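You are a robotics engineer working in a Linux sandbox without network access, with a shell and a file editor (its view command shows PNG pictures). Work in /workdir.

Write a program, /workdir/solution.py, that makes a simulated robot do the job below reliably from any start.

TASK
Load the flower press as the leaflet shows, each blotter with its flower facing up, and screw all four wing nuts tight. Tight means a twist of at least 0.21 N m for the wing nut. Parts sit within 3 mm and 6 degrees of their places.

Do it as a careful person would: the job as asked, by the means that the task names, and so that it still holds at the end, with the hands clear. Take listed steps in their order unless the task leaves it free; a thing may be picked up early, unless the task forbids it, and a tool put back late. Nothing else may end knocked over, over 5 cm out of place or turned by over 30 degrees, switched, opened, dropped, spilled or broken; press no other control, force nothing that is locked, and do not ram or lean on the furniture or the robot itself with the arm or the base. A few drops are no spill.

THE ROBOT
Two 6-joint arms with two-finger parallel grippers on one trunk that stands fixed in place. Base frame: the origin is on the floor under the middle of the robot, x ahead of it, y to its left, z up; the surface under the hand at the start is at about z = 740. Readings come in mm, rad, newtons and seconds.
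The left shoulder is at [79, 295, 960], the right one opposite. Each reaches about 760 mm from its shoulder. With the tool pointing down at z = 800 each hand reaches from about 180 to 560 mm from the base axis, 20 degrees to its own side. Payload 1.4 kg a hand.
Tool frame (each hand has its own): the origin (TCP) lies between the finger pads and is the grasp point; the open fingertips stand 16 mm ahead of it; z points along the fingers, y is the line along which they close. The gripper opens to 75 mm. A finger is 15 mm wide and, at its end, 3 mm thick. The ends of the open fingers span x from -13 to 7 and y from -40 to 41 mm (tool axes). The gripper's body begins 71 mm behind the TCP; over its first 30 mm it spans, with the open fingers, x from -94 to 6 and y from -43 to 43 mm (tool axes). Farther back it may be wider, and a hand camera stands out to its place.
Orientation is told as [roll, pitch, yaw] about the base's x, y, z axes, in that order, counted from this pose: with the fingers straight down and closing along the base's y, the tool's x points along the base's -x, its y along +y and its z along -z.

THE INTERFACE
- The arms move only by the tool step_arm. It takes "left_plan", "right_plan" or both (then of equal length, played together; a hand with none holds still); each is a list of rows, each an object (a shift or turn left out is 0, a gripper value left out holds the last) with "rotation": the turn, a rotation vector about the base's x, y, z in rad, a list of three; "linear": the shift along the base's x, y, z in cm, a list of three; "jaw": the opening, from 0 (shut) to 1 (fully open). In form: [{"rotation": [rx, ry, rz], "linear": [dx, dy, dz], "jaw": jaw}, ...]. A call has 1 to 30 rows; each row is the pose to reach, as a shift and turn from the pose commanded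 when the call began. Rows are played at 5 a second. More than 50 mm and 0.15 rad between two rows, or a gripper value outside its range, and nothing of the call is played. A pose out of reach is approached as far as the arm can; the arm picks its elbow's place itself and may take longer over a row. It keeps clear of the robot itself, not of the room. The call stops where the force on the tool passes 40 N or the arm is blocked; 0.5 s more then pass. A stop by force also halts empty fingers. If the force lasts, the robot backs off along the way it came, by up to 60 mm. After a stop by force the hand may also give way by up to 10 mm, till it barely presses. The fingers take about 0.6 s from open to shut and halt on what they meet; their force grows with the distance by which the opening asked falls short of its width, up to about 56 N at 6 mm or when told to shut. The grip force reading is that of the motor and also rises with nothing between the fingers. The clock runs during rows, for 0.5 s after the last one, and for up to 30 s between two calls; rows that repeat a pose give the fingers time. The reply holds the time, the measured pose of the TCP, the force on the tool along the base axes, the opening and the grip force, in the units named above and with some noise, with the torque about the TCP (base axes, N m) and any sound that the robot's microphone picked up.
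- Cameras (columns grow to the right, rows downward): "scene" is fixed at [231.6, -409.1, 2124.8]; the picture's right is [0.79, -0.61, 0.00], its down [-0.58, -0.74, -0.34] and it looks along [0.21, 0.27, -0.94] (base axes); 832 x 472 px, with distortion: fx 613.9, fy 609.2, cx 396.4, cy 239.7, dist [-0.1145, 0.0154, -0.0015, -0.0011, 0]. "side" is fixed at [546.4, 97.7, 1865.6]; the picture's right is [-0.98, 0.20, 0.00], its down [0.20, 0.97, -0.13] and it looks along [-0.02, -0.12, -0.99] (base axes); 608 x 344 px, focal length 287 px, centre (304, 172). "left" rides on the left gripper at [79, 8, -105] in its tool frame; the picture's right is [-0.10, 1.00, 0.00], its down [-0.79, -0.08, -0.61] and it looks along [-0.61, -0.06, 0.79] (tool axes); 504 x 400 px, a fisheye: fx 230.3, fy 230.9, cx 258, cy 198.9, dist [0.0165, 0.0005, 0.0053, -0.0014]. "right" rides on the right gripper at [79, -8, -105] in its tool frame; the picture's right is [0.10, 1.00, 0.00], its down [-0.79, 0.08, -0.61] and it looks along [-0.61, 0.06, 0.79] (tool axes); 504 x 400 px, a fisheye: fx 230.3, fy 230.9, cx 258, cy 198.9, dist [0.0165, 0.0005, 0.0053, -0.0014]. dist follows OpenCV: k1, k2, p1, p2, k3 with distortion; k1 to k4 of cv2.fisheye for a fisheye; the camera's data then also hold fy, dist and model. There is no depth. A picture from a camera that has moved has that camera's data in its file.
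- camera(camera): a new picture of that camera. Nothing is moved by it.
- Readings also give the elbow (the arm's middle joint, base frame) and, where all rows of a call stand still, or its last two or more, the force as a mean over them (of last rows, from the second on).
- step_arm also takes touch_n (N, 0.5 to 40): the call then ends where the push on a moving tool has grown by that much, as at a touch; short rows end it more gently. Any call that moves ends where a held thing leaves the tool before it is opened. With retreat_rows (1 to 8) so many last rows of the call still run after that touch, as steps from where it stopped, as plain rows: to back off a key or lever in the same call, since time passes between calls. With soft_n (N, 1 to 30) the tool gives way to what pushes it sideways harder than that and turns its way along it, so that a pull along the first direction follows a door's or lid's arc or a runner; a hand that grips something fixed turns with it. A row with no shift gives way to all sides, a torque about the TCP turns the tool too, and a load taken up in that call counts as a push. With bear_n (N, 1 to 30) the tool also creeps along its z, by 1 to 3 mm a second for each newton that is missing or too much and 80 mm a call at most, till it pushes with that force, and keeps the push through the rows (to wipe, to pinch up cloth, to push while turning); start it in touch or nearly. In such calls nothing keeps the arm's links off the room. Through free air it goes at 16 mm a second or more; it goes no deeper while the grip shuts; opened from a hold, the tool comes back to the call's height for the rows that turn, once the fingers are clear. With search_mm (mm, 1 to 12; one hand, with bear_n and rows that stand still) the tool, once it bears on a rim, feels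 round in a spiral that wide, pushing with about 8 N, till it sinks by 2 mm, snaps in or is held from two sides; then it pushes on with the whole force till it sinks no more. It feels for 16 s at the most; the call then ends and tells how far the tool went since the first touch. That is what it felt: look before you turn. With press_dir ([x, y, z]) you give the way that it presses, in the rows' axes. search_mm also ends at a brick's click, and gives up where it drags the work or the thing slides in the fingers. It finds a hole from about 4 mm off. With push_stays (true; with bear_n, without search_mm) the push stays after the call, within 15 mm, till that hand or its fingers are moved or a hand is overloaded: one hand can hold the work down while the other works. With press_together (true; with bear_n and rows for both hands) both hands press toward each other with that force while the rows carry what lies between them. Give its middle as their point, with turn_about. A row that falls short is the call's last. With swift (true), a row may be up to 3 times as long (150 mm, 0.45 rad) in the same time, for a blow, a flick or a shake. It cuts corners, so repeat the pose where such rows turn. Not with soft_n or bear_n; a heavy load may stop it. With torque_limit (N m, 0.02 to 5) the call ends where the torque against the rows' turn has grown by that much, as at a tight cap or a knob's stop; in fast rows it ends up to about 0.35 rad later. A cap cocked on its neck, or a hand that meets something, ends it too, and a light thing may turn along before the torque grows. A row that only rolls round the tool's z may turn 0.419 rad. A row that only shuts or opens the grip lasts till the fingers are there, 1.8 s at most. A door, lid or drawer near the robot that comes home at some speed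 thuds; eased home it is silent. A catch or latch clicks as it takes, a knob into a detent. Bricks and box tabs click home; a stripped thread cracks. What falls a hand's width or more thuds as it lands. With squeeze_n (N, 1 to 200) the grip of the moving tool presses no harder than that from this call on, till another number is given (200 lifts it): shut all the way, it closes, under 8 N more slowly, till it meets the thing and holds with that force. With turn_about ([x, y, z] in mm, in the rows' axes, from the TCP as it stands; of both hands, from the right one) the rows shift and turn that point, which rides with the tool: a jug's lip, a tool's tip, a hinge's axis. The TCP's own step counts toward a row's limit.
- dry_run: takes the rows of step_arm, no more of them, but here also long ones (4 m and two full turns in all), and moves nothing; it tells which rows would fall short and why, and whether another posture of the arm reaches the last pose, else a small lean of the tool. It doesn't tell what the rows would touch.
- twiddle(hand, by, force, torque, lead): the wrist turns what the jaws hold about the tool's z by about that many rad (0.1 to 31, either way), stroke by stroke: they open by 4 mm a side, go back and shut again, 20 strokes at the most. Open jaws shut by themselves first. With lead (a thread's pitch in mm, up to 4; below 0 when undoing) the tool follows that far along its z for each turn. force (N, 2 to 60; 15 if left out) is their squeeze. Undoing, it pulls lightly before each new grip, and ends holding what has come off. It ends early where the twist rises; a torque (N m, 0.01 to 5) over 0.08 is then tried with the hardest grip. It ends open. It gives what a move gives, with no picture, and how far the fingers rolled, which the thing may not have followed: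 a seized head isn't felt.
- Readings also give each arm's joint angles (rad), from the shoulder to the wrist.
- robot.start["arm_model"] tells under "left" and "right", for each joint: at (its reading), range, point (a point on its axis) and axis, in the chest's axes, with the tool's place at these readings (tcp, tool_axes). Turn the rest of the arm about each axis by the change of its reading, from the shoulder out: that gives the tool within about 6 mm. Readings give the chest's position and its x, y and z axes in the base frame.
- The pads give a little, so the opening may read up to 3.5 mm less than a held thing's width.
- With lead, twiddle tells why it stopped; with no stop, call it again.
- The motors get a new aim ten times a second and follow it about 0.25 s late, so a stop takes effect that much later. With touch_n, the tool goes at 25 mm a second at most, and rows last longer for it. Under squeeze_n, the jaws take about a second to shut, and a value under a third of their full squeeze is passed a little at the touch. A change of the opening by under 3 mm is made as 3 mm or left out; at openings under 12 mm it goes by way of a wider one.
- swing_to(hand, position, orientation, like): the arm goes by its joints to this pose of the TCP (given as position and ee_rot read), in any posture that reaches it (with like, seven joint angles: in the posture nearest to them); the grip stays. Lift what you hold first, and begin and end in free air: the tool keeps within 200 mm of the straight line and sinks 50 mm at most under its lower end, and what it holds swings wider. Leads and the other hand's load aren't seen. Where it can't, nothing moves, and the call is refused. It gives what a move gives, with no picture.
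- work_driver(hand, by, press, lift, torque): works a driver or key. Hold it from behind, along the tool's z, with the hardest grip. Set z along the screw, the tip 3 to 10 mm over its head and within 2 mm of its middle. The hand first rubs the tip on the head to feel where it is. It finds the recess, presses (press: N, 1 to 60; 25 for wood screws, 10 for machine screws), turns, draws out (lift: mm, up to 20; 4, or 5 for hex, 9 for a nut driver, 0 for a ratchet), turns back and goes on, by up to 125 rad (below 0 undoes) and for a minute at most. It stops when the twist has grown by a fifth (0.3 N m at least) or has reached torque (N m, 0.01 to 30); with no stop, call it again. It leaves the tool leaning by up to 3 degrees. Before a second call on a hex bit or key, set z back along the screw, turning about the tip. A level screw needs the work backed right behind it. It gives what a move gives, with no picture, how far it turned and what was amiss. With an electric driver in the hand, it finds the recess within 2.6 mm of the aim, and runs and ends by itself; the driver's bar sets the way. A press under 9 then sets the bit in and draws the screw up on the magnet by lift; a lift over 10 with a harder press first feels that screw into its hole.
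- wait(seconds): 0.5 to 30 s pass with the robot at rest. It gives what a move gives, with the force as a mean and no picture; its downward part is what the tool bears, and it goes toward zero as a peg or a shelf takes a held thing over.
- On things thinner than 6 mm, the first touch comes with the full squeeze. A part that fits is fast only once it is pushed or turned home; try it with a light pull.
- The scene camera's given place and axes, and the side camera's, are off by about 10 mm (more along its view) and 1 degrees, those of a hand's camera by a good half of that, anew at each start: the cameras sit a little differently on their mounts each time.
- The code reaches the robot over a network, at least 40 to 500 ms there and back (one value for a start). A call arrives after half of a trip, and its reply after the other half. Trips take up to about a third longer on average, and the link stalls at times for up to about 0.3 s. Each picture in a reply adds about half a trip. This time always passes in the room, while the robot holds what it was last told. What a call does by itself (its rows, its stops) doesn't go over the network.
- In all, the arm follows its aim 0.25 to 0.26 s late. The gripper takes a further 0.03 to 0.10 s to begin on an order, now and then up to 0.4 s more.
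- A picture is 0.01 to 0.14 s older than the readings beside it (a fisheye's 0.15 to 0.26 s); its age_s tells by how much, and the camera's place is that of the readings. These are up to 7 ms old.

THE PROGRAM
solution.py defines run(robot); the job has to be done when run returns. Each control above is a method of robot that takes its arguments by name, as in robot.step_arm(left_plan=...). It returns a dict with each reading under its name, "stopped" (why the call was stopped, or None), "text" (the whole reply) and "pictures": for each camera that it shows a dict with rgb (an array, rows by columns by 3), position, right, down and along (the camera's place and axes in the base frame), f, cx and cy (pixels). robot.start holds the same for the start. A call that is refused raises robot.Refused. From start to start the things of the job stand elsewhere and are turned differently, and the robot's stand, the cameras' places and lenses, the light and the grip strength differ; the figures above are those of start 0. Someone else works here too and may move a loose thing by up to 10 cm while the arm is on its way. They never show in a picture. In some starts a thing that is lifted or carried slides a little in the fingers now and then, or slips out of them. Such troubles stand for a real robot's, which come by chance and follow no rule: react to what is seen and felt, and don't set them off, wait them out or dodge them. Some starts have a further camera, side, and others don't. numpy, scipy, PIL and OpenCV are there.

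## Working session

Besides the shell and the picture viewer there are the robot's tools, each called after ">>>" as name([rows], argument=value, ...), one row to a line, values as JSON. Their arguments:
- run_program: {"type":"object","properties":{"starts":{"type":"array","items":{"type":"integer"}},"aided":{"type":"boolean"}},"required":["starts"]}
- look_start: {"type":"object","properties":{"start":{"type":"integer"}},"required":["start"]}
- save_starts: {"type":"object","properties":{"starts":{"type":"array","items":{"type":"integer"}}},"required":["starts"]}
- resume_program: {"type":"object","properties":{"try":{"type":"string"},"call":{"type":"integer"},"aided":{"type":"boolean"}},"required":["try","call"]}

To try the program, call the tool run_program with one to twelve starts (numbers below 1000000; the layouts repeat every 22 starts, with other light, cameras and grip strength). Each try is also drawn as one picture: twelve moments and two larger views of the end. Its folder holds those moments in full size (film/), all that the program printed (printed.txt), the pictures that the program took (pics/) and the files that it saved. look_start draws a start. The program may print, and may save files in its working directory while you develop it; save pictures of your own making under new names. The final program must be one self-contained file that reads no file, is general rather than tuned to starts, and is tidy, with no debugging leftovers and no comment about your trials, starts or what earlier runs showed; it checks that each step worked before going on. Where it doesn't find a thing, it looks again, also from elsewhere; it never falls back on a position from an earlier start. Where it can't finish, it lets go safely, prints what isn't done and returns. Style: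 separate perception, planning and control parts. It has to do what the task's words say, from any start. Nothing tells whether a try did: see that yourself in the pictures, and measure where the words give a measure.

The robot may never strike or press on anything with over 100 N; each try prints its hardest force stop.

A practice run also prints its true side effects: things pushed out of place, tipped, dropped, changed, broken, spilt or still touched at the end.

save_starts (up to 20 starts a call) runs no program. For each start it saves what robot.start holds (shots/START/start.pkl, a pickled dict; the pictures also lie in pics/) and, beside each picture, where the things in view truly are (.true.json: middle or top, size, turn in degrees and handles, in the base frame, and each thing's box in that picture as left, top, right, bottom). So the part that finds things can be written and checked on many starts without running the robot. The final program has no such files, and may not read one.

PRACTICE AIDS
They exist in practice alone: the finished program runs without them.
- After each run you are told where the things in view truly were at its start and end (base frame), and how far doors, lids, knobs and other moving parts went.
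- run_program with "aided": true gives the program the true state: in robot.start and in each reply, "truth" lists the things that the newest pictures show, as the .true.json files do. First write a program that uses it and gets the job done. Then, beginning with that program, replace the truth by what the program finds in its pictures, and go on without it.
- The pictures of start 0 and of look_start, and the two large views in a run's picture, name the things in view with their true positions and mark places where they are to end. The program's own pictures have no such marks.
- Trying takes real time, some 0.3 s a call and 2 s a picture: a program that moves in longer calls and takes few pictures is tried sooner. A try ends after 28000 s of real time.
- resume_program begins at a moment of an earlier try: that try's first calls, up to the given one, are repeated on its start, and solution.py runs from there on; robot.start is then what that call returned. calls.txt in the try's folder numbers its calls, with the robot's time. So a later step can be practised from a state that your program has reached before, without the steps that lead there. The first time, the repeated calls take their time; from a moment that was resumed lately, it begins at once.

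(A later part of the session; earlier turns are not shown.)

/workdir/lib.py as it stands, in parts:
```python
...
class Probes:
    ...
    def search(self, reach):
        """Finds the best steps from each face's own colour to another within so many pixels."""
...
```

View /workdir/v/a.png

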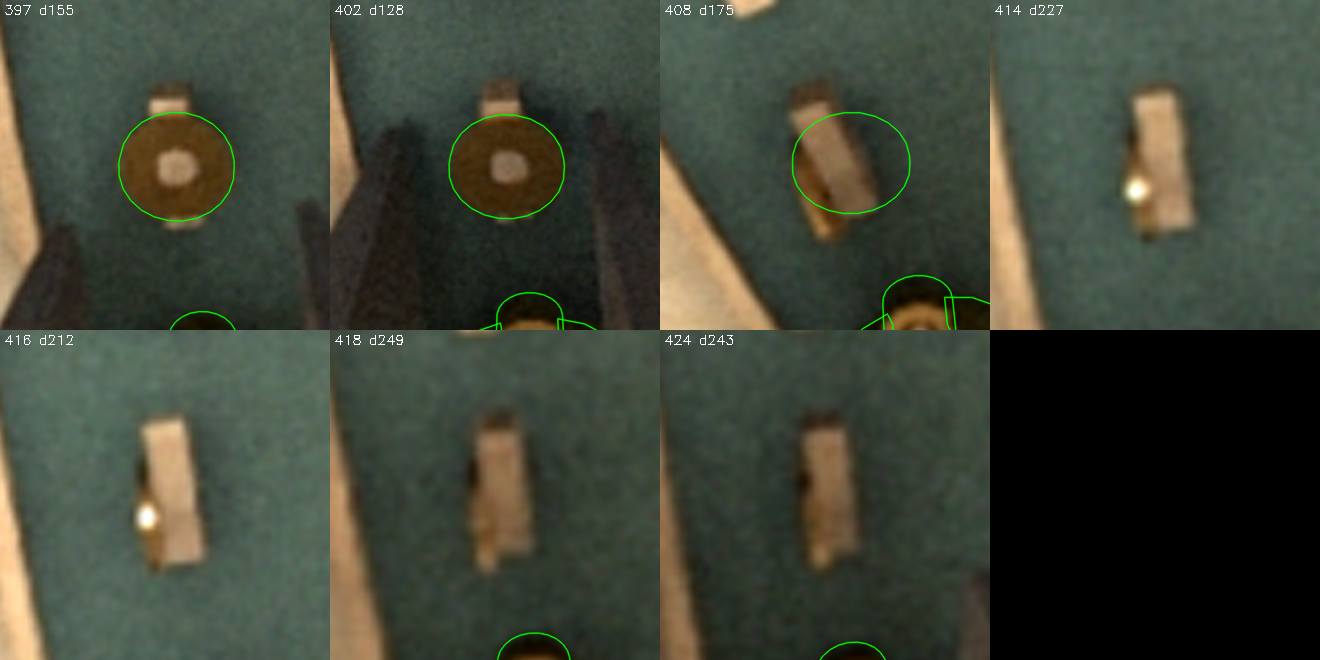

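```bash
cd /workdir && cat > wp.py <<'E'
import glob,re,sys,numpy as np
for d in sorted(sum([glob.glob('/workdir/runs/'+a+'*') for a in sys.argv[1:]],[])):
    try: L=open(d+'/trace.txt').read().split('\n')
    except Exception: continue
    for i,l in enumerate(L):
        if 'PICK washer' in l and 'lean0' in l:
            s=d.split('/')[-1][:3]+'/'+d.split('start')[-1]+' '+re.sub(r'PICK washer | along0|firm\S+ | width\S+| lean0| lift0.0| slack13| ahead0','',l); miss=''; p=None
            for m in L[i+1:i+40]:
                if ' desc ' in m: miss=re.search(r'miss \[([^,]*,[^,]*,[^,]*)',m)[1]
                if ' mv ' in m:
                    q=np.array(eval(re.search(r'\[[^\]]*\]',m)[0]))
                    if 'pick>set_opening' in m and ' w=' not in s: s+=' miss '+miss+' w='+re.search(r' w([\d.]+)',m)[1]+' d'+str(np.round(q-p,1).tolist()).replace(' ','')
                    p=q
                if 'held' in m and 'look' in m: s+=' '+re.search(r'held \S+',m)[0]; break
                if 'SETBACK' in m: s+=' FAIL '+m[14:50]; break
            print(re.sub(' +',' ',s))
E
python wp.py 02 03 > /tmp/wp.txt; wc -l /tmp/wp.txt; grep -E 'FAIL|pitch-0' /tmp/wp.txt; echo; grep -o 'd\[[^]]*\] held \S*' /tmp/wp.txt | python -c "
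import sys,re,numpy as np
A=np.array([[float(x) for x in re.findall(r'-?[\d.]+',l)] for l in sys.stdin]); print(len(A)); print(np.percentile(A,[0,2,10,50,90,98,100],axis=0).round(1))"
```

```text
157 /tmp/wp.txt
024/20 #308 [464,277,754] L pitch-0.06 depth5.0 padx0.0 head-0.00 miss 0.2,0.0,0.9 w=17.4 d[-1.6,0.1,-2.6] held [-1.6,-0.2,11.4]
024/20 #375 [504,277,754] L pitch-0.06 depth5.0 padx0.0 head-0.00 miss -0.4,-0.1,0.5 w=17.3 d[-0.3,0.2,-1.8] held [-2.0,-0.1,11.4]
028/45 #386 [474,-190,754] R pitch-0.06 depth5.0 padx0.0 head0.00 miss 0.3,0.9,1.2 w=17.1 d[-1.7,0.0,-2.2] held [-1.4,-0.0,12.2]
028/46 #358 [498,-201,754] R pitch-0.06 depth5.0 padx0.0 head0.00 miss 0.1,0.1,-0.5 w=17.0 d[-0.9,0.0,-2.6] held [-0.8,0.1,10.1]
028/47 #313 [464,174,754] L pitch-0.06 depth5.0 padx0.0 head0.00 miss 0.5,0.3,-0.4 w=17.1 d[-0.7,-0.8,-2.7] held [-0.5,-0.1,9.9]
028/48 #352 [471,-145,754] R pitch-0.06 depth5.0 padx0.0 head-0.00 miss -0.5,0.1,-0.7 w=17.2 d[0.1,0.7,-2.7] held [-0.5,0.1,9.7]
028/58 #355 [497,-194,754] R pitch-0.06 depth5.0 padx0.0 head0.00 miss 1.0,0.3,-0.2 w=17.5 d[-0.4,-0.2,-2.3] held [0.5,0.1,11.0]
035/112 #353 [498,-202,754] R pitch-0.06 slack13 head0.00 miss 0.2,-0.1,-0.6 w=17.1 d[-1.4,-0.4,-1.5] held [-1.4,0.1,11.3]
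035/113 #327 [464,175,754] L pitch-0.06 slack13 head0.00 miss -0.4,-0.3,-0.2 w=17.2 d[-1.5,0.6,-3.3] held [-1.2,-0.0,10.0]
035/114 #354 [470,124,754] L pitch-0.06 slack13 head-0.00 miss 0.4,-0.5,1.0 w=17.2 d[-0.7,0.5,-2.8] held [-1.4,-0.1,11.2]
035/121 #388 [466,271,754] L pitch-0.06 slack13 head-0.00 miss 0.7,-0.0,0.7 w=17.2 d[-1.0,-0.2,-3.2] held [-0.1,-0.0,11.0]
035/124 #358 [497,-194,754] R pitch-0.06 slack13 head0.00 miss -0.1,0.4,-0.9 w=17.5 d[-0.8,-0.7,-1.6] held [-0.8,0.0,10.6]
035/125 #311 [470,124,754] L pitch-0.06 slack13 head-0.00 miss -0.5,-0.3,-0.7 w=17.4 d[-0.9,-0.3,-2.8] held [-1.5,-0.1,9.9]
036/143 #367 [467,271,754] L pitch-0.06 slack13 head-0.00 miss 0.1,0.5,0.1 w=17.3 d[-0.6,-0.5,-2.2] held [-0.9,-0.0,11.0]
036/149 #322 [426,278,754] L pitch-0.06 slack13 head0.00 miss 1.2,0.4,-0.5 w=17.1 d[-0.7,-0.1,-2.1] held [0.3,0.1,10.7]
036/149 #393 [466,278,754] L pitch-0.06 slack13 head0.00 miss 0.0,-0.4,-1.0 w=7.2 d[-1.7,-0.5,-2.1] FAIL he fingers didn't get hold of the wa
036/149 #406 [466,278,754] L pitch0.30 slack13 head-0.26 FAIL he washer isn't where it should be _
036/149 #1167 [467,273,754] L pitch-0.54 lift3.0 slack13 ahead-5 head1.57 gr FAIL the washer isn't where it should be 
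036/152 #306 [465,277,754] L pitch-0.06 slack13 head-0.00 miss -0.5,-0.7,0.1 w=7.6 d[0.5,-0.3,-1.3] FAIL he fingers didn't get hold of the wa
036/152 #318 [465,277,754] L pitch0.30 slack13 head-0.26 FAIL he washer isn't where it should be _
036/153 #383 [508,280,754] L pitch-0.06 slack13 head-0.01 miss -0.1,-0.2,0.5 w=17.2 d[1.0,-1.3,-0.8] held [-1.4,-0.2,12.8]

152
[[-1.7 -1.3 -4.3 -2.8 -0.9  9.6]
 [-1.6 -0.8 -3.9 -2.6 -0.3  9.7]
 [-1.2 -0.5 -3.1 -2.  -0.2 10.1]
 [-0.4  0.1 -1.9 -0.9 -0.  11.3]
 [ 0.4  0.6 -0.6  0.3  0.1 12.6]
 [ 0.9  1.2 -0.1  1.1  0.2 13.2]
 [ 1.3  1.8  0.4  2.   0.4 13.6]]
```

```bash
cd /workdir && sed -n 140,220p src/p1_model.py; cat src/p2*.py
```

```text
        edges += [Edges.circle(end * HOLE_X, z, HOLE_RADIUS, kind, -1) for end in (-1, 1)]
        if kind == "board":
            edges.append(Edges.rectangle(x, y, -z, kind, needs_wall=True))
    return np.array(boxes), edges


class Body:
    """A rigid thing. Its pose is kept relative to its carrier: the table (None), the base or an arm."""

    def __init__(self, kind, block):
        self.kind, self.block = kind, block
        self.boxes, self.edges = shape_of(kind)
        self.parts = BRASS_PARTS.get(kind) or [corners(one_box) for one_box in self.boxes]
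        self.points = np.vstack(self.parts)
        self.found, self.strayed, self.misses, self.freedom = False, False, 0, np.zeros(6)
        self.seen, self.support, self.squash = 0.0, 0.0, 1.0
        self.put(np.eye(4), None)

    def put(self, pose, carrier):
        self.carrier = carrier
        self.local = squared_up(inverse(carrier.pose) @ pose if carrier else pose)

    @property
    def pose(self):
        return self.carrier.pose @ self.local if self.carrier else self.local

    @property
    def position(self):
        return self.pose[:3, 3]

    def chain(self):
        """The body and all that carries it."""
        link = self
        while link:
            yield link
            link = link.carrier

    def state(self):
        return self.local

    def restore(self, state, change):
        self.local = nudged(state, change)

    def twist_per_change(self):
        """How the body's twist in the base frame follows from a change of its state."""
        return np.kron(np.eye(2), self.carrier.pose[:3, :3] if self.carrier else np.eye(3))


class Relief:
    """A map of how high the given things stand over the table."""

    ORIGIN, SIZE = np.array([100.0, -750.0]), (700, 1500)

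    def __init__(self, bodies, elsewhere=()):
        """Elsewhere are further things, each as a pose and a body that is thought to stand there."""
        self.heights = np.full(self.SIZE, TABLE_Z, np.float32)
        parts = [apply(pose, part) for pose, body in [*((body.pose, body) for body in bodies), *elsewhere] for part in body.parts]
        for part in sorted(parts, key=lambda part: part[:, 2].max()):
            fill_outline(self.heights, (part[:, :2] - self.ORIGIN)[:, ::-1], float(part[:, 2].max()))
        self._widened = {0: self.heights}
        self._gaps = None

    def _at(self, image, points):
        cells = np.clip(np.round(points[..., :2] - self.ORIGIN).astype(int), 0, np.array(self.SIZE) - 1)
        return image[cells[..., 0], cells[..., 1]]

    def height(self, points, within=0):
        """The highest top within so many whole mm of each point."""
        if within not in self._widened:
            self._widened[within] = cv2.dilate(self.heights, cv2.getStructuringElement(cv2.MORPH_ELLIPSE, (2 * within + 1,) * 2))
        return self._at(self._widened[within], points)

    def gap(self, points):
        """Distance from each point to the nearest thing, below 0 inside one."""
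        if self._gaps is None:
            bare = (self.heights < TABLE_Z + 1).astype(np.uint8)
            self._gaps = cv2.distanceTransform(bare, cv2.DIST_L2, 5) - cv2.distanceTransform(1 - bare, cv2.DIST_L2, 5)
        return self._at(self._gaps, points)


# ======================================================================================
# Perception: pictures, and fitting the shapes to the edges in them
# ======================================================================================

class View:
    """A hand camera's fisheye picture together with the pose it was taken from."""

    def __init__(self, picture, pose, table_colour=None):
        self.rgb = picture["rgb"].astype(np.float32)
        self.focal = np.array([picture["f"], picture["fy"]])
        self.centre = np.array([picture["cx"], picture["cy"]])
        self.distortion = np.r_[np.asarray(picture["dist"])[3::-1], 1.0]
        self.size = np.array(self.rgb.shape[1::-1])
        self.pose = pose
        width, height = self.size
        upper_middle = self.rgb[:height // 4, width // 4:-width // 4]
        self.table_colour = np.median(upper_middle, axis=(0, 1)) if table_colour is None else table_colour
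        self.blockers = []
        self._classes = self._past_hand = None

    @property
    def eye(self):
        return self.pose[:3, 3]

    def project(self, points):
        local = (points - self.eye) @ self.pose[:3, :3]
        radius = np.maximum(np.hypot(local[..., 0], local[..., 1]), 1e-9)
        angle = np.arctan2(radius, local[..., 2])
        bent = np.where(angle < 1.5, angle * np.polyval(self.distortion, angle ** 2), 10.0)
        return self.centre + self.focal * local[..., :2] * (bent / radius)[..., None]

    def rays(self, pixels):
        flat = (pixels - self.centre) / self.focal
        bent = np.maximum(np.linalg.norm(flat, axis=-1), 1e-9)
        angle = bent
        for _ in range(6):
            angle = bent / np.polyval(self.distortion, angle ** 2)
        local = np.concatenate([flat * (np.sin(angle) / bent)[..., None], np.cos(angle)[..., None]], -1)
        return local @ self.pose[:3, :3].T

    def sensitivity(self, points):
        """Pixels that each point moves per mm along each axis (points by 2 by 3)."""
        return (self.project(points[:, None] + 0.01 * np.eye(3)) - self.project(points)[:, None]).swapaxes(1, 2) / 0.01

    def on_level(self, points, z):
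        """Where the lines of sight through the points meet the level z."""
        return self.eye + (points - self.eye) * ((z - self.eye[2]) / (points[..., 2:] - self.eye[2]))

    def shows(self, pixels, margin=4):
        within = ((pixels > margin) & (pixels < self.size - 1 - margin)).all(-1)
        return within & (np.linalg.norm((pixels - self.centre) / self.focal, axis=-1) < 1.09)

    def sample(self, pixels, image=None):
        """The image's values at a two-dimensional array of pixel places."""
        places = pixels.astype(np.float32)
        return cv2.remap(self.rgb if image is None else image, places[..., 0], places[..., 1], cv2.INTER_CUBIC,
                         borderMode=cv2.BORDER_REPLICATE)

    def likeness(self, colours, name, tolerance=1.0, shade=0.4):
        """How well colours match a named one, from 0 to 1, allowing for so much shade.

        Shade makes a colour warmer, and glare, most of all on the varnished boards, makes it cooler.
        """
        if name == "brass":
            return self._brassiness(colours)
        gap = np.log(np.maximum(colours, 0) + 12) - np.log(self.table_colour * COLOURS[name] + 12)
        brightness = gap.mean(-1)
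        cooling = 0.08 * brightness + 0.25 * np.maximum(brightness, 0) * (name == "board")
        hue = np.linalg.norm(gap - brightness[..., None] - cooling[..., None] * [-1, 0, 1], axis=-1)
        return np.exp(-0.5 * ((hue / 0.11) ** 2 + (brightness / np.where(brightness < 0, shade, 0.4)) ** 2) / tolerance ** 2)

    def _brassiness(self, colours):
        """Brass ranges from nearly black to bright, so only its lack of blue tells it, or else its white glare."""
        red, green, blue = np.moveaxis(np.log(np.maximum(colours, 0) + 8) - np.log(self.table_colour + 8), -1, 0)
        hue = np.clip((green - blue - 0.17) / 0.2, 0, 1) * np.clip((0.5 - np.abs(red - green - 0.15)) / 0.15, 0, 1)
        glare = np.clip((colours[..., 1] - max(1.25 * self.table_colour[1], 215)) / 25, 0, 1)
        return np.maximum(hue, 0.55 * glare)

    def mask_of(self, name):
        """Where the named colour fits the picture better than those of the other large faces."""
        names = PLATES + ("wood", "lining")
        if self._classes is None:
            likeness = np.array([self.likeness(self.rgb, other, 1.2) for other in names])
            self._classes = np.where(likeness.max(0) > 0.15, likeness.argmax(0), -1)
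        return self._classes == names.index(name)

    def past_hand(self, arm):
        """An image that is 1 where the picture shows the room and 0 where it shows the arm's own hand."""
        if self._past_hand is None:
            pixels = grid(np.arange(2.0, self.size[1], 4), np.arange(2.0, self.size[0], 4), 0)[..., 1::-1]
            directions = self.rays(pixels).reshape(-1, 3) @ arm.pose[:3, :3]
            free = np.isinf(first_hits(arm.mount[:3, 3], directions, hand_boxes(arm.opening))).reshape(pixels.shape[:2])
            self._past_hand = np.kron(free & self.shows(pixels), np.ones((4, 4), np.float32))
        return self._past_hand

    def unhidden(self, points):
        """Which points the camera sees past the blockers, each of which is a pose and boxes."""
        reach = np.linalg.norm(points - self.eye, axis=1)
        directions = (points - self.eye) / reach[:, None]
        free = np.ones(len(points), bool)
        for pose, boxes in self.blockers:
            origin, local = apply(inverse(pose), self.eye), directions @ pose[:3, :3]
            hull = np.array([[boxes[:, 0].min(0), boxes[:, 1].max(0)]])
            near = free & (np.all((origin > hull[0, 0]) & (origin < hull[0, 1])) | (first_hits(origin, local, hull) < reach))
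            free[near] = first_hits(origin, local[near], boxes) > reach[near] - 0.6
        return free


class Probes:
    """Places where the model expects an edge in a picture, and the edges found near each of them."""

    CANDIDATES = 4

    def __init__(self, view, points, outward, tangent, colours, owners):
        self.view, self.points, self.colours, self.owners = view, points, colours, owners
        self.pixels = view.project(points)
        sensitivity = view.sensitivity(points)
        along = np.einsum("nij,nj->ni", sensitivity, tangent)
        self.along = unit(along)
        across = self.along[:, ::-1] * [1, -1]
        self.across = across * np.sign(np.einsum("ni,nij,nj->n", across, sensitivity, outward))[:, None]
        self.gain = np.einsum("ni,nij->nj", self.across, sensitivity)
        self.weight = np.clip(np.linalg.norm(along, axis=1), 0.2, 1.0)
        self.offsets = self.quality = None

    def motion(self, pivot):
        """Pixels that each edge moves outward per unit of a twist about the pivot."""
        return np.hstack([self.gain, np.cross(self.points - pivot, self.gain)])

    def _size(self, steps):
        """How large steps in colour are. Round brass, which may be as dark as what lies behind it, the hue counts most."""
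        red, green, blue = self.view.table_colour
        plain, hue = np.linalg.norm(steps, axis=2), steps @ [blue / red / 2, blue / green / 2, -1.0]
        return np.where(self.colours[:, None] == "brass", np.hypot(0.5 * plain, 2.5 * hue), plain)

    def search(self, reach):
        """Finds the best steps from each face's own colour to another within so many pixels."""
        steps = np.arange(-reach - 2.5, reach + 2.51, 0.5)
        line = self.pixels[:, None] + self.across[:, None] * steps[:, None]
        profile = np.mean([self.view.sample(line + self.along[:, None] * side) for side in (-1.0, 0.0, 1.0)], 0)
        inside, outside = (profile[:, :-10] + profile[:, 2:-8]) / 2, (profile[:, 8:-2] + profile[:, 10:]) / 2
        slope = self._size(profile[:, 6:-4] - profile[:, 4:-6])
        contrast = self._size(inside - outside) / (np.linalg.norm(inside + outside, axis=2) / 2 + 60)
        quality = np.zeros_like(slope)
        for name in set(self.colours):
            rows = self.colours == name
            leeway = (1.7, 0.4) if name in ("steel", "hub", "finger") else (1.0, 0.8)
            within, beyond = (self.view.likeness(side[rows], name, *leeway) for side in (inside, outside))
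            quality[rows] = np.sqrt(within) * np.clip(0.6 + 2 * (within - beyond), 0.05, 1)
        quality *= np.clip((contrast - 0.03) / 0.15, 0, 1)
        before, after = np.roll(slope, 1, 1), np.roll(slope, -1, 1)
        quality *= (slope > before) & (slope >= after) & (slope > 0.4 * ndimage.maximum_filter1d(slope, 9, axis=1))
        quality[:, [0, -1]] = 0
        places = steps[5:-5] + 0.25 * (before - after) / np.minimum(before + after - 2 * slope, -1e-6)
        best = np.argsort(-quality, axis=1)[:, :self.CANDIDATES]
        self.quality = np.take_along_axis(quality, best, 1)
        self.offsets = np.where(self.quality > 0, np.take_along_axis(places, best, 1), 0)
        return self

    def match(self, predicted, scale):
        """For predicted offsets: the offset of the best edge near each, and how much it counts."""
        weights = self.quality / (1 + ((self.offsets - predicted[..., None]) / scale) ** 2) ** 2
        return self.offsets[np.arange(len(self.offsets)), weights.argmax(-1)], weights.max(-1) * self.weight

    def best_guess(self, motion, starts=128):
        """The change that lays most edges on found ones, tried from many starting guesses.

        The motion is in pixels per standard deviation of independent unknowns, and so is the result.
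        """
        directions = np.linalg.eigh(motion.T @ motion)[1][:, -10:]
        motion = motion @ directions
        guesses = 1.2 * np.random.default_rng(0).standard_normal((starts, motion.shape[1]))
        guesses[0] = 0
        for scale in (8, 6, 4, 3, 2, 1.5, 1.2, 1):
            targets, weights = self.match(guesses @ motion.T, scale)
            weighted = (weights / scale ** 2)[:, None] * motion.T
            guesses = np.linalg.solve(weighted @ motion + np.eye(motion.shape[1]), weighted @ targets[..., None])[..., 0]
        scores = self.match(guesses @ motion.T, 1.5)[1].sum(1) - 0.5 * (guesses ** 2).sum(1)
        return directions @ guesses[scores.argmax()]


def nut_outline(view, pose):
    """Points, outward ways and tangents along a wing nut's silhouette."""
    parts = [apply(pose, part) for part in BRASS_PARTS["nut"]]
    pixels = [view.project(part).astype(np.float32) for part in parts]
    hulls = [cv2.convexHull(flat, returnPoints=False)[:, 0] for flat in pixels]
    for part, hull in zip(parts, hulls):
        corners = part[np.r_[hull, hull[0]]]
        lengths = np.r_[0, np.cumsum(np.linalg.norm(np.diff(corners, axis=0), axis=1))]
        places = np.arange(0.8, lengths[-1], 1.6)
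        sides = np.searchsorted(lengths, places) - 1
        tangent = unit(corners[sides + 1] - corners[sides])
        points = corners[sides] + tangent * (places - lengths[sides])[:, None]
        outward = unit(np.cross(tangent, view.eye - points))
        outward *= np.sign(((points - part.mean(0)) * outward).sum(1))[:, None]
        keep = np.array([all(cv2.pointPolygonTest(flat[ring], pixel, False) < 0 for flat, ring in zip(pixels, hulls))
                         for pixel in view.project(points + outward).tolist()], bool)
        yield points[keep], outward[keep], tangent[keep]


def expected_edges(view, body):
    """Points, outward ways, tangents and colour of the body's edges that face the camera."""
    rotation = body.pose[:3, :3]
    for edges in body.edges:
        points = apply(body.pose, edges.points * [1, body.squash, 1])
        outward, normal = edges.outward @ rotation.T, rotation[:, 2]
        toward = unit(view.eye - points)
        keep, facing = (toward @ normal > 0.25) & (normal[2] > 0.6), (toward * outward).sum(1)
        if edges.needs_wall:
            keep &= facing > 0.3
        if body.kind == "washer":
            points -= THICKNESS["washer"] * normal * (facing > 0)[:, None]
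        yield points[keep], outward[keep], np.cross(normal, outward[keep]), edges.colour
    if body.kind == "nut":
        for outline in nut_outline(view, body.pose):
            yield *outline, "brass"
    if body.kind == "base":
        axis = rotation[:, 2]
        for stud, side in itertools.product(STUDS, (-1, 1)):
            line = apply(body.pose, stud_tip(*stud)) - np.arange(2.5, STUD_TOP - BASE_HEIGHT - 2, 3.0)[:, None] * axis
            sideways = np.cross(axis, unit(view.eye - line))
            keep = np.linalg.norm(sideways, axis=1) > 0.2
            outward = side * unit(sideways[keep])
            yield line[keep] + STUD_RADIUS * outward, outward, np.tile(axis, (len(outward), 1)), "steel"


def lay_probes(view, bodies, farthest=430.0):
    """Probes on all the visible edges of the bodies; None if there are hardly any."""
    parts = [(points, outward, tangent, np.full(len(points), colour, object), np.full(len(points), index))
             for index, body in enumerate(bodies) for points, outward, tangent, colour in expected_edges(view, body)]
    if not parts:
        return None
    columns = [np.concatenate(column) for column in zip(*parts)]
    keep = view.shows(view.project(columns[0])) & (np.linalg.norm(columns[0] - view.eye, axis=1) < farthest)
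    points, outward = columns[0][keep], columns[1][keep]
    lifted = points + unit(view.eye - points) * np.where(columns[3][keep] == "steel", 6.0, 0.0)[:, None]
    keep[keep] = view.unhidden(lifted - 1.2 * outward) & view.unhidden(lifted + 1.2 * outward)
    return Probes(view, *(column[keep] for column in columns)) if keep.sum() >= 8 else None


def finger_probes(view, opening):
    """Probes on the fingers' outlines, for a view whose pose is given in the tool frame."""
    levels = np.arange(15.0, -42.0, -1.5)
    back, thickness = finger_at(levels)
    points, outward, tangent = [], [], []
    for side in (-1, 1):
        inner = side * opening / 2
        for x, y, sense in ((back, inner + 0 * levels, -side), (FINGER_FRONT + 0 * levels, inner + side * thickness, side)):
            curve = np.stack([x, y, levels], 1)
            points.append(curve)
            tangent.append(unit(np.gradient(curve, axis=0)))
            outward.append(np.tile([0.0, sense, 0.0], (len(curve), 1)))
        points.append(np.tile([FINGER_FRONT, inner + side * FINGER_THICKNESS[0] / 2, FINGER_TIP], (6, 1)))
        tangent.append(np.tile([0.0, 1.0, 0.0], (6, 1)))
        outward.append(np.tile(UP, (6, 1)))
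    points = np.concatenate(points)
    return Probes(view, points, np.concatenate(outward), np.concatenate(tangent),
                  np.full(len(points), "finger", object), np.zeros(len(points), int))


def fit_mount(shots, nominal):
    """The camera's true pose in the tool frame, from (picture, opening) shots of the empty fingers."""
    deviations = np.repeat([7.0, 0.008], 3)
    stiffness = np.diag(deviations ** -2)
    views = [View(picture, nominal) for picture, _ in shots]
    probes = finger_probes(views[0], shots[0][1]).search(30)
    mount, swelling = nudged(nominal, deviations * probes.best_guess(-probes.motion(views[0].eye) * deviations)), 0.0
    for scale in (4.0, 3.0, 2.0, 1.0, 0.7, 0.7):
        information, pull, support = np.zeros((7, 7)), np.zeros(7), []
        information[:6, :6], pull[:6] = stiffness, stiffness @ twist_between(mount, nominal)
        information[6, 6] = 4.0
        for view, (_, opening) in zip(views, shots):
            view.pose = mount
            probes = finger_probes(view, opening).search(8)
            motion = np.c_[-probes.motion(view.eye), np.ones(len(probes.points))]
            targets, weights = probes.match(np.full(len(motion), swelling), scale)
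            information += motion.T * weights @ motion
            pull += motion.T @ (weights * targets)
            support.append(weights.mean())
        step = np.linalg.solve(information, pull)
        mount, swelling = nudged(mount, step[:6]), step[6]
    return mount, np.mean(support)
```

```bash
cd /workdir && cat src/p3_scene.py; cat src/p0*.py | head -60
```

```text
# ======================================================================================
# Perception: one estimate of the arms' errors and of all the things, refined by every picture
# ======================================================================================

class Arm:
    """An arm's kinematics, and the learned difference between its readings and where the tool truly is."""

    # Rows: joint offsets, sag per N m, backlash, twist of the arm's root, twist of the tool, and what is
    # left over at the present posture.
    EXPECTED = np.array([[0] * 6, [0, 0.6e-3, 1e-3, 5e-3, 2e-3, 0], [-1.7e-3, -0.3e-3, 0.2e-3, 0.2e-3, -0.3e-3, -0.5e-3],
                         [0, 0, 0, 0, -0.012, 0], [0] * 6, [0] * 6], float)
    DEVIATION = np.array([[0.012, 0.02, 0.015, 0.05, 0.035, 0.05], [1e-5, 1e-3, 1e-3, 3e-3, 3e-3, 1e-5],
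                          [0.6e-3, 0.3e-3, 0.3e-3, 0.3e-3, 0.5e-3, 0.4e-3], [9, 9, 9, 0.005, 0.012, 0.005],
                          [1.5, 1.5, 2.0, 0.006, 0.006, 0.006], [1.8, 1.8, 1.2, 0.004, 0.004, 0.003]])
    LINK_WEIGHTS = np.array([0.0, 12.8, 9.8, 3.9, 3.9, 5.9])
    # The hand's outermost points, the camera first. Each has to stay ahead of the trunk's beam or above it.
    HULL = np.array([(90, 0, -115)] + [(x, y, z) for x, z in ((7, 10), (7, -55), (-94, -55)) for y in (-50, 50)], float)
    BEAM_X, BEAM_Z, SHOULDER_RADIUS = 183.0, 874.0, 100.0
    carrier, found = None, True

    def __init__(self, model, chest, block):
        joints = [index for index, axis in enumerate(model["axis"]) if np.any(axis)]
        self.at, self.limits = np.array(model["at"])[joints], np.array(model["range"])[joints]
        self.points, self.axes = np.array(model["point"])[joints] + chest, unit(np.array(model["axis"])[joints])
        self.tool_at = squared_up(make_pose(np.array(model["tcp"]) + chest, np.array(model["tool_axes"]).T))
        self.side, self.side_room = np.sign(self.points[0, 1]), LEAST_SIDE_ROOM
        self.block, self.errors = block, self.EXPECTED.copy()
        self.angles, self.slack = self.at.copy(), np.zeros(6)
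        self.opening, self.mount, self.table_colour = FULL_OPENING, None, None
        self.pose = self.true_pose(self.angles)
        self._lay_out()

    def forward(self, angles):
        """The tool's pose and the joints' points and axes at these angles."""
        moved, points, axes = np.eye(4), [], []
        for point, axis, change in zip(self.points, self.axes, angles - self.at):
            points.append(apply(moved, point))
            axes.append(moved[:3, :3] @ axis)
            rotation = turn(axis * change)
            moved = moved @ make_pose(point - rotation @ point, rotation)
        return moved @ self.tool_at, np.array(points), np.array(axes)

    def _lay_out(self):
        """Measures the links with the arm straight ahead and the tool down, for the inverse kinematics."""
        angles = self.at.copy()
        for _ in range(6):
            tool, points, axes = self.forward(angles)
            angles[0] += np.arctan2(axes[1, 0], axes[1, 1]) * axes[0, 2]
            angles[3:] += np.linalg.solve(axes[3:].T, turn_between(tool, TOOL_DOWN)) * (abs(axes[1, 0]) < 1e-3)
        wrist = points[5] + axes[5] * (axes[5] @ (points[4] - points[5]))
        self.straight, self.senses = angles, np.sign(axes.sum(1))
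        self.wrist_in_tool = apply(inverse(tool), wrist)
        in_plane = np.vstack([points[:4], wrist]) @ [1, 0, -1j]
        self.links = np.diff(in_plane)

    def inverse(self, pose, least_bend=0.0):
        """Angles that put the tool at the pose, and the room left to the limits (below 0: out of reach)."""
        wrist = apply(pose, self.wrist_in_tool) - self.points[0]
        bearing = np.arctan2(wrist[1], wrist[0])
        pitch, roll, spin = Rotation.from_matrix(turn(-UP * bearing) @ pose[:3, :3] @ TOOL_DOWN).as_euler("YXZ")
        root, upper, lower, last = self.links
        span = np.hypot(*wrist[:2]) - 1j * wrist[2] - root - last * np.exp(1j * pitch)
        cosine = (abs(span) ** 2 - abs(upper) ** 2 - abs(lower) ** 2) / (2 * abs(upper * lower))
        elbow = np.arccos(np.clip(cosine, -1, np.cos(least_bend))) - np.angle(lower / upper)
        shoulder = np.angle(span / (upper + lower * np.exp(1j * elbow)))
        angles = self.straight + self.senses * [bearing, shoulder, elbow, pitch - shoulder - elbow, roll, spin]
        stretch = (abs(upper) + abs(lower) - abs(span)) / 200
        return angles, min(stretch, (angles - self.limits[:, 0]).min(), (self.limits[:, 1] - angles).min())

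    def drawn_in(self, reading):
        """The reading, drawn in if it would straighten the elbow, which might then bend the wrong way."""
        angles, bent = self.inverse(reading)[0], self.inverse(reading, 0.2)[0]
        return reading if np.array_equal(angles, bent) else self.forward(bent)[0]

    def deflection(self, angles):
        """How far each joint truly stands from its reading."""
        tool, points, axes = self.forward(angles)
        middles = np.array([points[0], points[1:3].mean(0), points[2:4].mean(0), points[4], points[5],
                            points[5] + 50 * tool[:3, 2]])
        levers = np.triu(np.ones((6, 6)))[..., None] * (middles[None] - points[:, None])
        torques = (np.cross(np.einsum("jlk,l->jk", levers, self.LINK_WEIGHTS), -UP) * axes).sum(1) / 1000
        return self.errors[0] + self.errors[1] * torques + self.errors[2] * self.slack

    def _root_and_tip(self):
        root = make_pose(self.points[0])
        return nudged(root, self.errors[3]) @ inverse(root), nudged(np.eye(4), self.errors[4] + self.errors[5])

    def true_pose(self, angles):
        root, tip = self._root_and_tip()
        return root @ self.forward(angles + self.deflection(angles))[0] @ tip

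    def angles_for(self, pose):
        """Readings at which the tool truly is at the pose, and the room left to the limits."""
        root, tip = self._root_and_tip()
        angles, room = self.inverse(inverse(root) @ pose @ inverse(tip))
        angles = angles - self.deflection(angles - self.errors[0])
        reading, points, _ = self.forward(angles)
        hull = apply(reading, self.HULL)
        off_beam = np.maximum(hull[:, 0] - self.BEAM_X, hull[:, 2] - self.BEAM_Z).min()
        off_shoulder = min(np.linalg.norm(hull[0, :2] - self.points[0, :2]), hull[0, 0]) - self.SHOULDER_RADIUS
        off_wall = self.side_room - (self.side * np.vstack([hull, points])[:, 1]).max()
        return angles, min(room, self.inverse(reading)[1], min(off_beam, off_shoulder, off_wall) / 200)

    def room(self, *poses):
        return min(self.angles_for(pose)[1] for pose in poses)

    def set_angles(self, angles):
        self.slack = np.clip(self.slack + (angles - self.angles) / 0.003, -1, 1)
        self.angles = angles
        self.pose = self.true_pose(angles)

    @property
    def position(self):
        return self.pose[:3, 3]

    def shape(self):
        return self.pose, hand_boxes(self.opening)

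    def state(self):
        return self.errors

    def restore(self, state, change):
        self.errors = state + change.reshape(6, 6)
        self.pose = self.true_pose(self.angles)

    def twist_per_change(self):
        state, pose, columns = self.errors, self.pose, []
        for step in np.diag(self.DEVIATION.ravel() * 0.01):
            self.restore(state, step)
            columns.append(twist_between(pose, self.pose) / step.sum())
        self.errors, self.pose = state, pose
        return np.array(columns).T


class Scene:
    """The arms and the kit's things, with the joint covariance of all their states."""

    def __init__(self, start):
        self.covariance = np.zeros((0, 0))
        self.arms = {name: Arm(start["arm_model"][name], np.array(start["chest position"]),
                               self._new_block(Arm.DEVIATION.ravel())) for name in ("left", "right")}
        self.inventory = [Body(kind, self._new_block(np.zeros(6))) for kind in INVENTORY]
        self.base = self.inventory[INVENTORY.index("base")]
        self.members = [*self.arms.values(), *self.inventory]

    def _new_block(self, deviations):
        size = len(self.covariance)
        self.covariance = np.pad(self.covariance, (0, len(deviations)))
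        self.covariance[size:, size:] = np.diag(deviations ** 2)
        return slice(size, size + len(deviations))

    def known(self, *kinds):
        """The things whose place is known, of these kinds or of all."""
        return [body for body in self.inventory
                if all(link.found for link in body.chain()) and (body.kind in kinds or not kinds)]

    def missing(self, *kinds):
        """The things whose place isn't known, first those that have strayed from a hand or from the press."""
        bodies = [body for body in self.inventory if not body.found and (body.kind in kinds or not kinds)]
        return sorted(bodies, key=lambda body: not body.strayed)

    def loose(self, *kinds):
        """The known things that lie about, neither held nor part of the press."""
        return [body for body in self.known(*kinds) if body.carrier is None]

    def riding_on(self, carrier):
        """The body and all that has been put on it."""
        return [body for body in self.inventory if carrier in body.chain()]

    def relief(self, *left_out):
        return Relief([body for body in self.known() if body not in left_out and not isinstance(body.carrier, Arm)])

    def reset(self, body, pose, deviations, carrier=None):
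        """Gives a body a new pose and carrier, with deviations in the carrier's axes, and forgets the old."""
        body.put(pose, carrier)
        body.found, body.misses = True, 0
        body.freedom = np.maximum(deviations, spread(4, 4, 0.12, 0.08) if isinstance(carrier, Arm) else spread(4, 0, 0, 0.05))
        self.covariance[body.block] = self.covariance[:, body.block] = 0
        self.loosen(body, deviations)

    def loosen(self, body, deviations):
        self.covariance[body.block, body.block] += np.diag(np.square(deviations))

    def lose(self, body):
        body.strayed = body.carrier is not None
        body.put(body.pose, None)
        body.found, body.squash = False, 1.0

    def memento(self):
        return self.covariance.copy(), [member.state() for member in self.members]

    def go_back(self, memento, change=None):
        """Returns to an earlier estimate, with a change of its states if one is given."""
        self.covariance = memento[0].copy()
        change = np.zeros(len(self.covariance)) if change is None else change
        for member, state in zip(self.members, memento[1]):
            member.restore(state, change[member.block])

    def _impose(self, rows, surprise, deviations):
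        gain = self.covariance @ rows.T @ np.linalg.inv(rows @ self.covariance @ rows.T + np.diag(np.square(deviations)))
        self.go_back(self.memento(), gain @ surprise)
        self.covariance -= gain @ rows @ self.covariance

    def impose_height(self, body, point, height, deviation):
        """Takes in that a point of the body, given in its frame, is at this height."""
        place = apply(body.pose, point)
        rows = np.zeros((1, len(self.covariance)))
        rows[0, body.block] = np.r_[UP, np.cross(place - body.position, UP)] @ body.twist_per_change()
        self._impose(rows, [height - place[2]], [deviation])

    def impose_sighting(self, body, arm, pose, deviations):
        """Takes in a loose body's place and heading on the table, as reckoned from the arm."""
        rows, twists = np.zeros((6, len(self.covariance))), arm.twist_per_change()
        rows[:, body.block], rows[:, arm.block] = np.eye(6), -twists
        rows[:3, arm.block] -= np.cross(twists[3:].T, body.position - arm.position).T
        self._impose(rows[PLANAR], twist_between(body.pose, pose)[PLANAR], deviations[PLANAR])

    def sight(self, body, arm, pose, deviations):
        """Starts a loose body anew from a pose that is reckoned from the arm, and so shares its error."""
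        self.reset(body, pose, deviations)
        self.loosen(body, spread(100, 0, 0, 1))
        self.impose_sighting(body, arm, pose, np.maximum(deviations, 0.01))

    def arm_moved(self, arm, angles):
        """Takes new joint readings; what was learned for the old posture alone fades."""
        change = angles - arm.angles
        kept = 0.996 * np.exp(-change @ change / 0.5) if np.abs(change).max() > 1.5e-3 else 1.0
        local = slice(arm.block.stop - 6, arm.block.stop)
        self.covariance[local] *= kept
        self.covariance[:, local] *= kept
        self.covariance[local, local] += np.diag((1 - kept ** 2) * Arm.DEVIATION[5] ** 2)
        arm.errors = arm.errors * np.array([1, 1, 1, 1, 1, kept])[:, None]
        arm.set_angles(angles)

    def unsettle(self, arm, times):
        """Allows for the arm being further off at its present posture than usual, as under a load."""
        local = slice(arm.block.stop - 6, arm.block.stop)
        self.covariance[local, local] += np.diag((times * Arm.DEVIATION[5]) ** 2)

    def blockers(self):
        return [(body.pose, body.boxes) for body in self.known()] + [arm.shape() for arm in self.arms.values()]

    def view_from(self, arm, picture):
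        """The picture as a view, with its reference colour taken from the bare table in it."""
        view = View(picture, arm.pose @ arm.mount, arm.table_colour)
        view.blockers = self.blockers()
        across = np.arange(-260.0, 261.0, 13.0)
        points = grid(view.eye[0] + 60 + across, view.eye[1] + across, TABLE_Z).reshape(-1, 3)
        points = points[view.shows(view.project(points)) & (points[:, 0] > 220) & (points[:, 0] < 650)]
        points = points[view.unhidden(points + UP)]
        if len(points):
            colours = view.sample(view.project(points)[None])[0]
            colours = colours[view.likeness(colours, "wood", 1.3) > 0.3]
            if len(colours) > 40:
                view.table_colour = arm.table_colour = np.median(colours, axis=0)
        return view

    def absorb(self, view, arm, bodies, least_support=0.4):
        """Refines the estimate by these bodies' edges in the view, and notes how well each is borne out.

        The result is the share of the edges that the picture bears out; nothing changes if that is too low.
        """
        memento = self.memento()
        values, vectors = np.linalg.eigh(self.covariance)
        root = (vectors * np.sqrt(np.maximum(values, 0)))[:, values > 1e-14]
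        size = root.shape[1]
        arm_twists = arm.twist_per_change()

        def settle(guess):
            self.go_back(memento, root @ guess[:size])
            view.pose, view.blockers = arm.pose @ arm.mount, self.blockers()

        def linearise():
            """The probes, and how they move with the unknowns and with each body's blur and shift in this picture."""
            probes = lay_probes(view, bodies)
            if probes is None:
                return None, None
            motion, flaws = np.zeros((len(probes.points), len(root))), np.zeros((len(probes.points), 3 * len(bodies)))
            motion[:, arm.block] = -probes.motion(arm.position) @ arm_twists
            for index in np.unique(probes.owners):
                rows = probes.owners == index
                flaws[rows, 3 * index:3 * index + 3] = np.c_[np.full(rows.sum(), 0.4), 0.15 * probes.across[rows]]
                for link in bodies[index].chain():
                    twists = arm_twists if link is arm else link.twist_per_change()
                    motion[rows, link.block] += probes.motion(link.position)[rows] @ twists
            return probes, np.hstack([motion @ root, flaws])

        for body in bodies:
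            body.seen = body.support = 0.0
        guess = np.zeros(size + 3 * len(bodies))
        settle(guess)
        probes, motion = linearise()
        if probes is None:
            return 0.0
        doubt = np.percentile(np.linalg.norm(motion[:, :size], axis=1), 80)
        if doubt > 0.8:
            guess[:size] = probes.search(int(min(4 + 3 * doubt, 45))).best_guess(motion[:, :size])
        for scales in ((2.5, 1.8), (1.3, 1.0), (0.8, 0.7, 0.7)):
            settle(guess)
            probes, motion = linearise()
            if probes is None:
                settle(0 * guess)
                return 0.0
            probes.search(5)
            start = motion[:, :size] @ guess[:size]
            for scale in scales:
                targets, weights = probes.match(motion @ guess - start, scale)
                information = motion.T * weights @ motion + np.eye(len(guess))
                guess = np.linalg.solve(information, motion.T @ (weights * (targets + start)))

        weights = probes.match(motion @ guess - start, 1.5)[1]
        for body in bodies:
            own = np.array([body in other.chain() for other in bodies])[probes.owners]
            body.seen = probes.weight[own].sum()
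            body.support = weights[own].sum() / max(body.seen, 1e-9)
        support = weights.sum() / probes.weight.sum()
        settle(guess * (support >= least_support))
        if support >= least_support:
            self.covariance = root @ np.linalg.inv(information)[:size, :size] @ root.T
        return support


"""Load the flower press as its leaflet shows and screw the four wing nuts tight.

Lengths are in mm and angles in rad, in the robot's base frame unless said otherwise.
A pose is a 4 x 4 matrix; a twist is a shift followed by a rotation vector.
"""
import contextlib
import functools
import itertools

import cv2
import numpy as np
from scipy import ndimage
from scipy.spatial.transform import Rotation

# ======================================================================================
# Geometry
# ======================================================================================

UP = np.array([0.0, 0.0, 1.0])
TOOL_DOWN = np.diag([-1.0, 1.0, -1.0])
PLANAR = [0, 1, 5]


def unit(vectors):
    vectors = np.asarray(vectors, float)
    return vectors / np.maximum(np.linalg.norm(vectors, axis=-1, keepdims=True), 1e-12)


def turn(rotation_vector):
    return cv2.Rodrigues(np.asarray(rotation_vector, float))[0]


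def turn_between(first, second):
    """Rotation vector, in the outer axes, that takes the first matrix to the second."""
    return Rotation.from_matrix(second[:3, :3] @ first[:3, :3].T).as_rotvec()


def make_pose(position, rotation=np.eye(3)):
    pose = np.eye(4)
    pose[:3, :3], pose[:3, 3] = rotation, position
    return pose


def level_pose(x, y, z, yaw):
    return make_pose([x, y, z], turn(UP * yaw))


def inverse(pose):
    return make_pose(-pose[:3, :3].T @ pose[:3, 3], pose[:3, :3].T)


def squared_up(pose):
    """The pose with rounding errors taken out of its rotation."""
    left, _, right = np.linalg.svd(pose[:3, :3])
    return make_pose(pose[:3, 3], left @ right)


def apply(pose, points):
    return np.asarray(points, float) @ pose[:3, :3].T + pose[:3, 3]
```

```bash
cd /workdir && cp -r src old/src_ctx11 && sed -n 312,318p runs/036_start152/calls.txt | cut -c1-250; cat > solution.py <<'E'
def run(robot):
    def show(tag):
        r=robot.camera(camera='left')
        print(tag,[(t['centre'],t['yaw'],t['tilt']) for t in r['truth'] if 'washer' in t['name'] and t['centre'][1]>200 and t['centre'][0]<490])
    z={"linear":[0,0,0]}
    r=robot.step_arm(left_plan=[dict(z,jaw=0),z],squeeze_n=15.0); print(r['left_width'],r['left_position'],r['left_grasp_force'],r['clock'])
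    show('after')
E
```

```text
312 565.6 s step_arm
313 567.6 s step_arm
314 567.7 s camera
315 573.9 s step_arm
316 575.2 s step_arm
317 576.5 s step_arm
318 579.5 s step_arm
```

>>> resume_program(try="036_start152", call=314, aided=true)

```text
start 152: the program ran to its end; ended at 570 s after 2 calls; force stops 0; side effects: fp washer0 is still touched; picture: runs/037_start152/film.png
truly, at the start (base frame, mm): press base middle [497.0, 139.0, 774.0], turned -88.0 degrees; felt pad middle [488.0, 593.0, 756.0], turned -90.0 degrees; pink flower blotter middle [477.0, -178.0, 755.0], turned -90.0 degrees; felt pad middle [488.0, 527.0, 756.0], turned -90.0 degrees; yellow flower blotter middle [477.0, -112.0, 755.0], turned -90.0 degrees; press board middle [488.0, 329.0, 759.0], turned -90.0 degrees; felt pad middle [488.0, 461.0, 756.0], turned -90.0 degrees; blue flower blotter middle [476.0, -310.0, 755.0], turned -90.0 degrees; felt pad middle [488.0, 395.0, 756.0], turned -90.0 degrees; purple flower blotter middle [476.0, -244.0, 755.0], turned -90.0 degrees; press board middle [478.0, -46.0, 759.0], turned -90.0 degrees; brass washer middle [468.0, 274.0, 754.0], turned -90.0 degrees; brass washer middle [508.0, 274.0, 754.0], turned -90.0 degrees; brass washer middle [458.0, 9.0, 754.0], turned -90.0 degrees; brass washer middle [498.0, 9.0, 754.0], turned -90.0 degrees; wing nut middle [428.0, 274.0, 753.0], turned -90.0 degrees
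truly, at the end (base frame, mm): press base middle [369.0, 133.0, 774.0], turned -89.0 degrees; felt pad middle [369.0, 89.0, 775.0], turned -89.0 degrees; pink flower blotter middle [368.0, 176.0, 770.0], turned -89.0 degrees; felt pad middle [368.0, 177.0, 775.0], turned -89.0 degrees; yellow flower blotter middle [369.0, 178.0, 780.0], turned -89.0 degrees; press board middle [369.0, 176.0, 788.0], turned -89.0 degrees; felt pad middle [370.0, 89.0, 765.0], turned -89.0 degrees; blue flower blotter middle [370.0, 90.0, 770.0], turned -89.0 degrees; felt pad middle [369.0, 176.0, 765.0], turned -89.0 degrees; purple flower blotter middle [370.0, 89.0, 780.0], turned -89.0 degrees; press board middle [369.0, 89.0, 788.0], turned -89.0 degrees; brass washer middle [468.0, 272.0, 754.0], turned -89.0 degrees; brass washer middle [508.0, 274.0, 754.0], turned -90.0 degrees; brass washer middle [458.0, 9.0, 754.0], turned -90.0 degrees; brass washer middle [498.0, 9.0, 754.0], turned -90.0 degrees; wing nut middle [428.0, 274.0, 753.0], turned -90.0 degrees
17.1 [467.9, 270.3, 761.6] 15.3 569.6
after [([468.0, 272.0, 754.0], -89.0, 5)]
```

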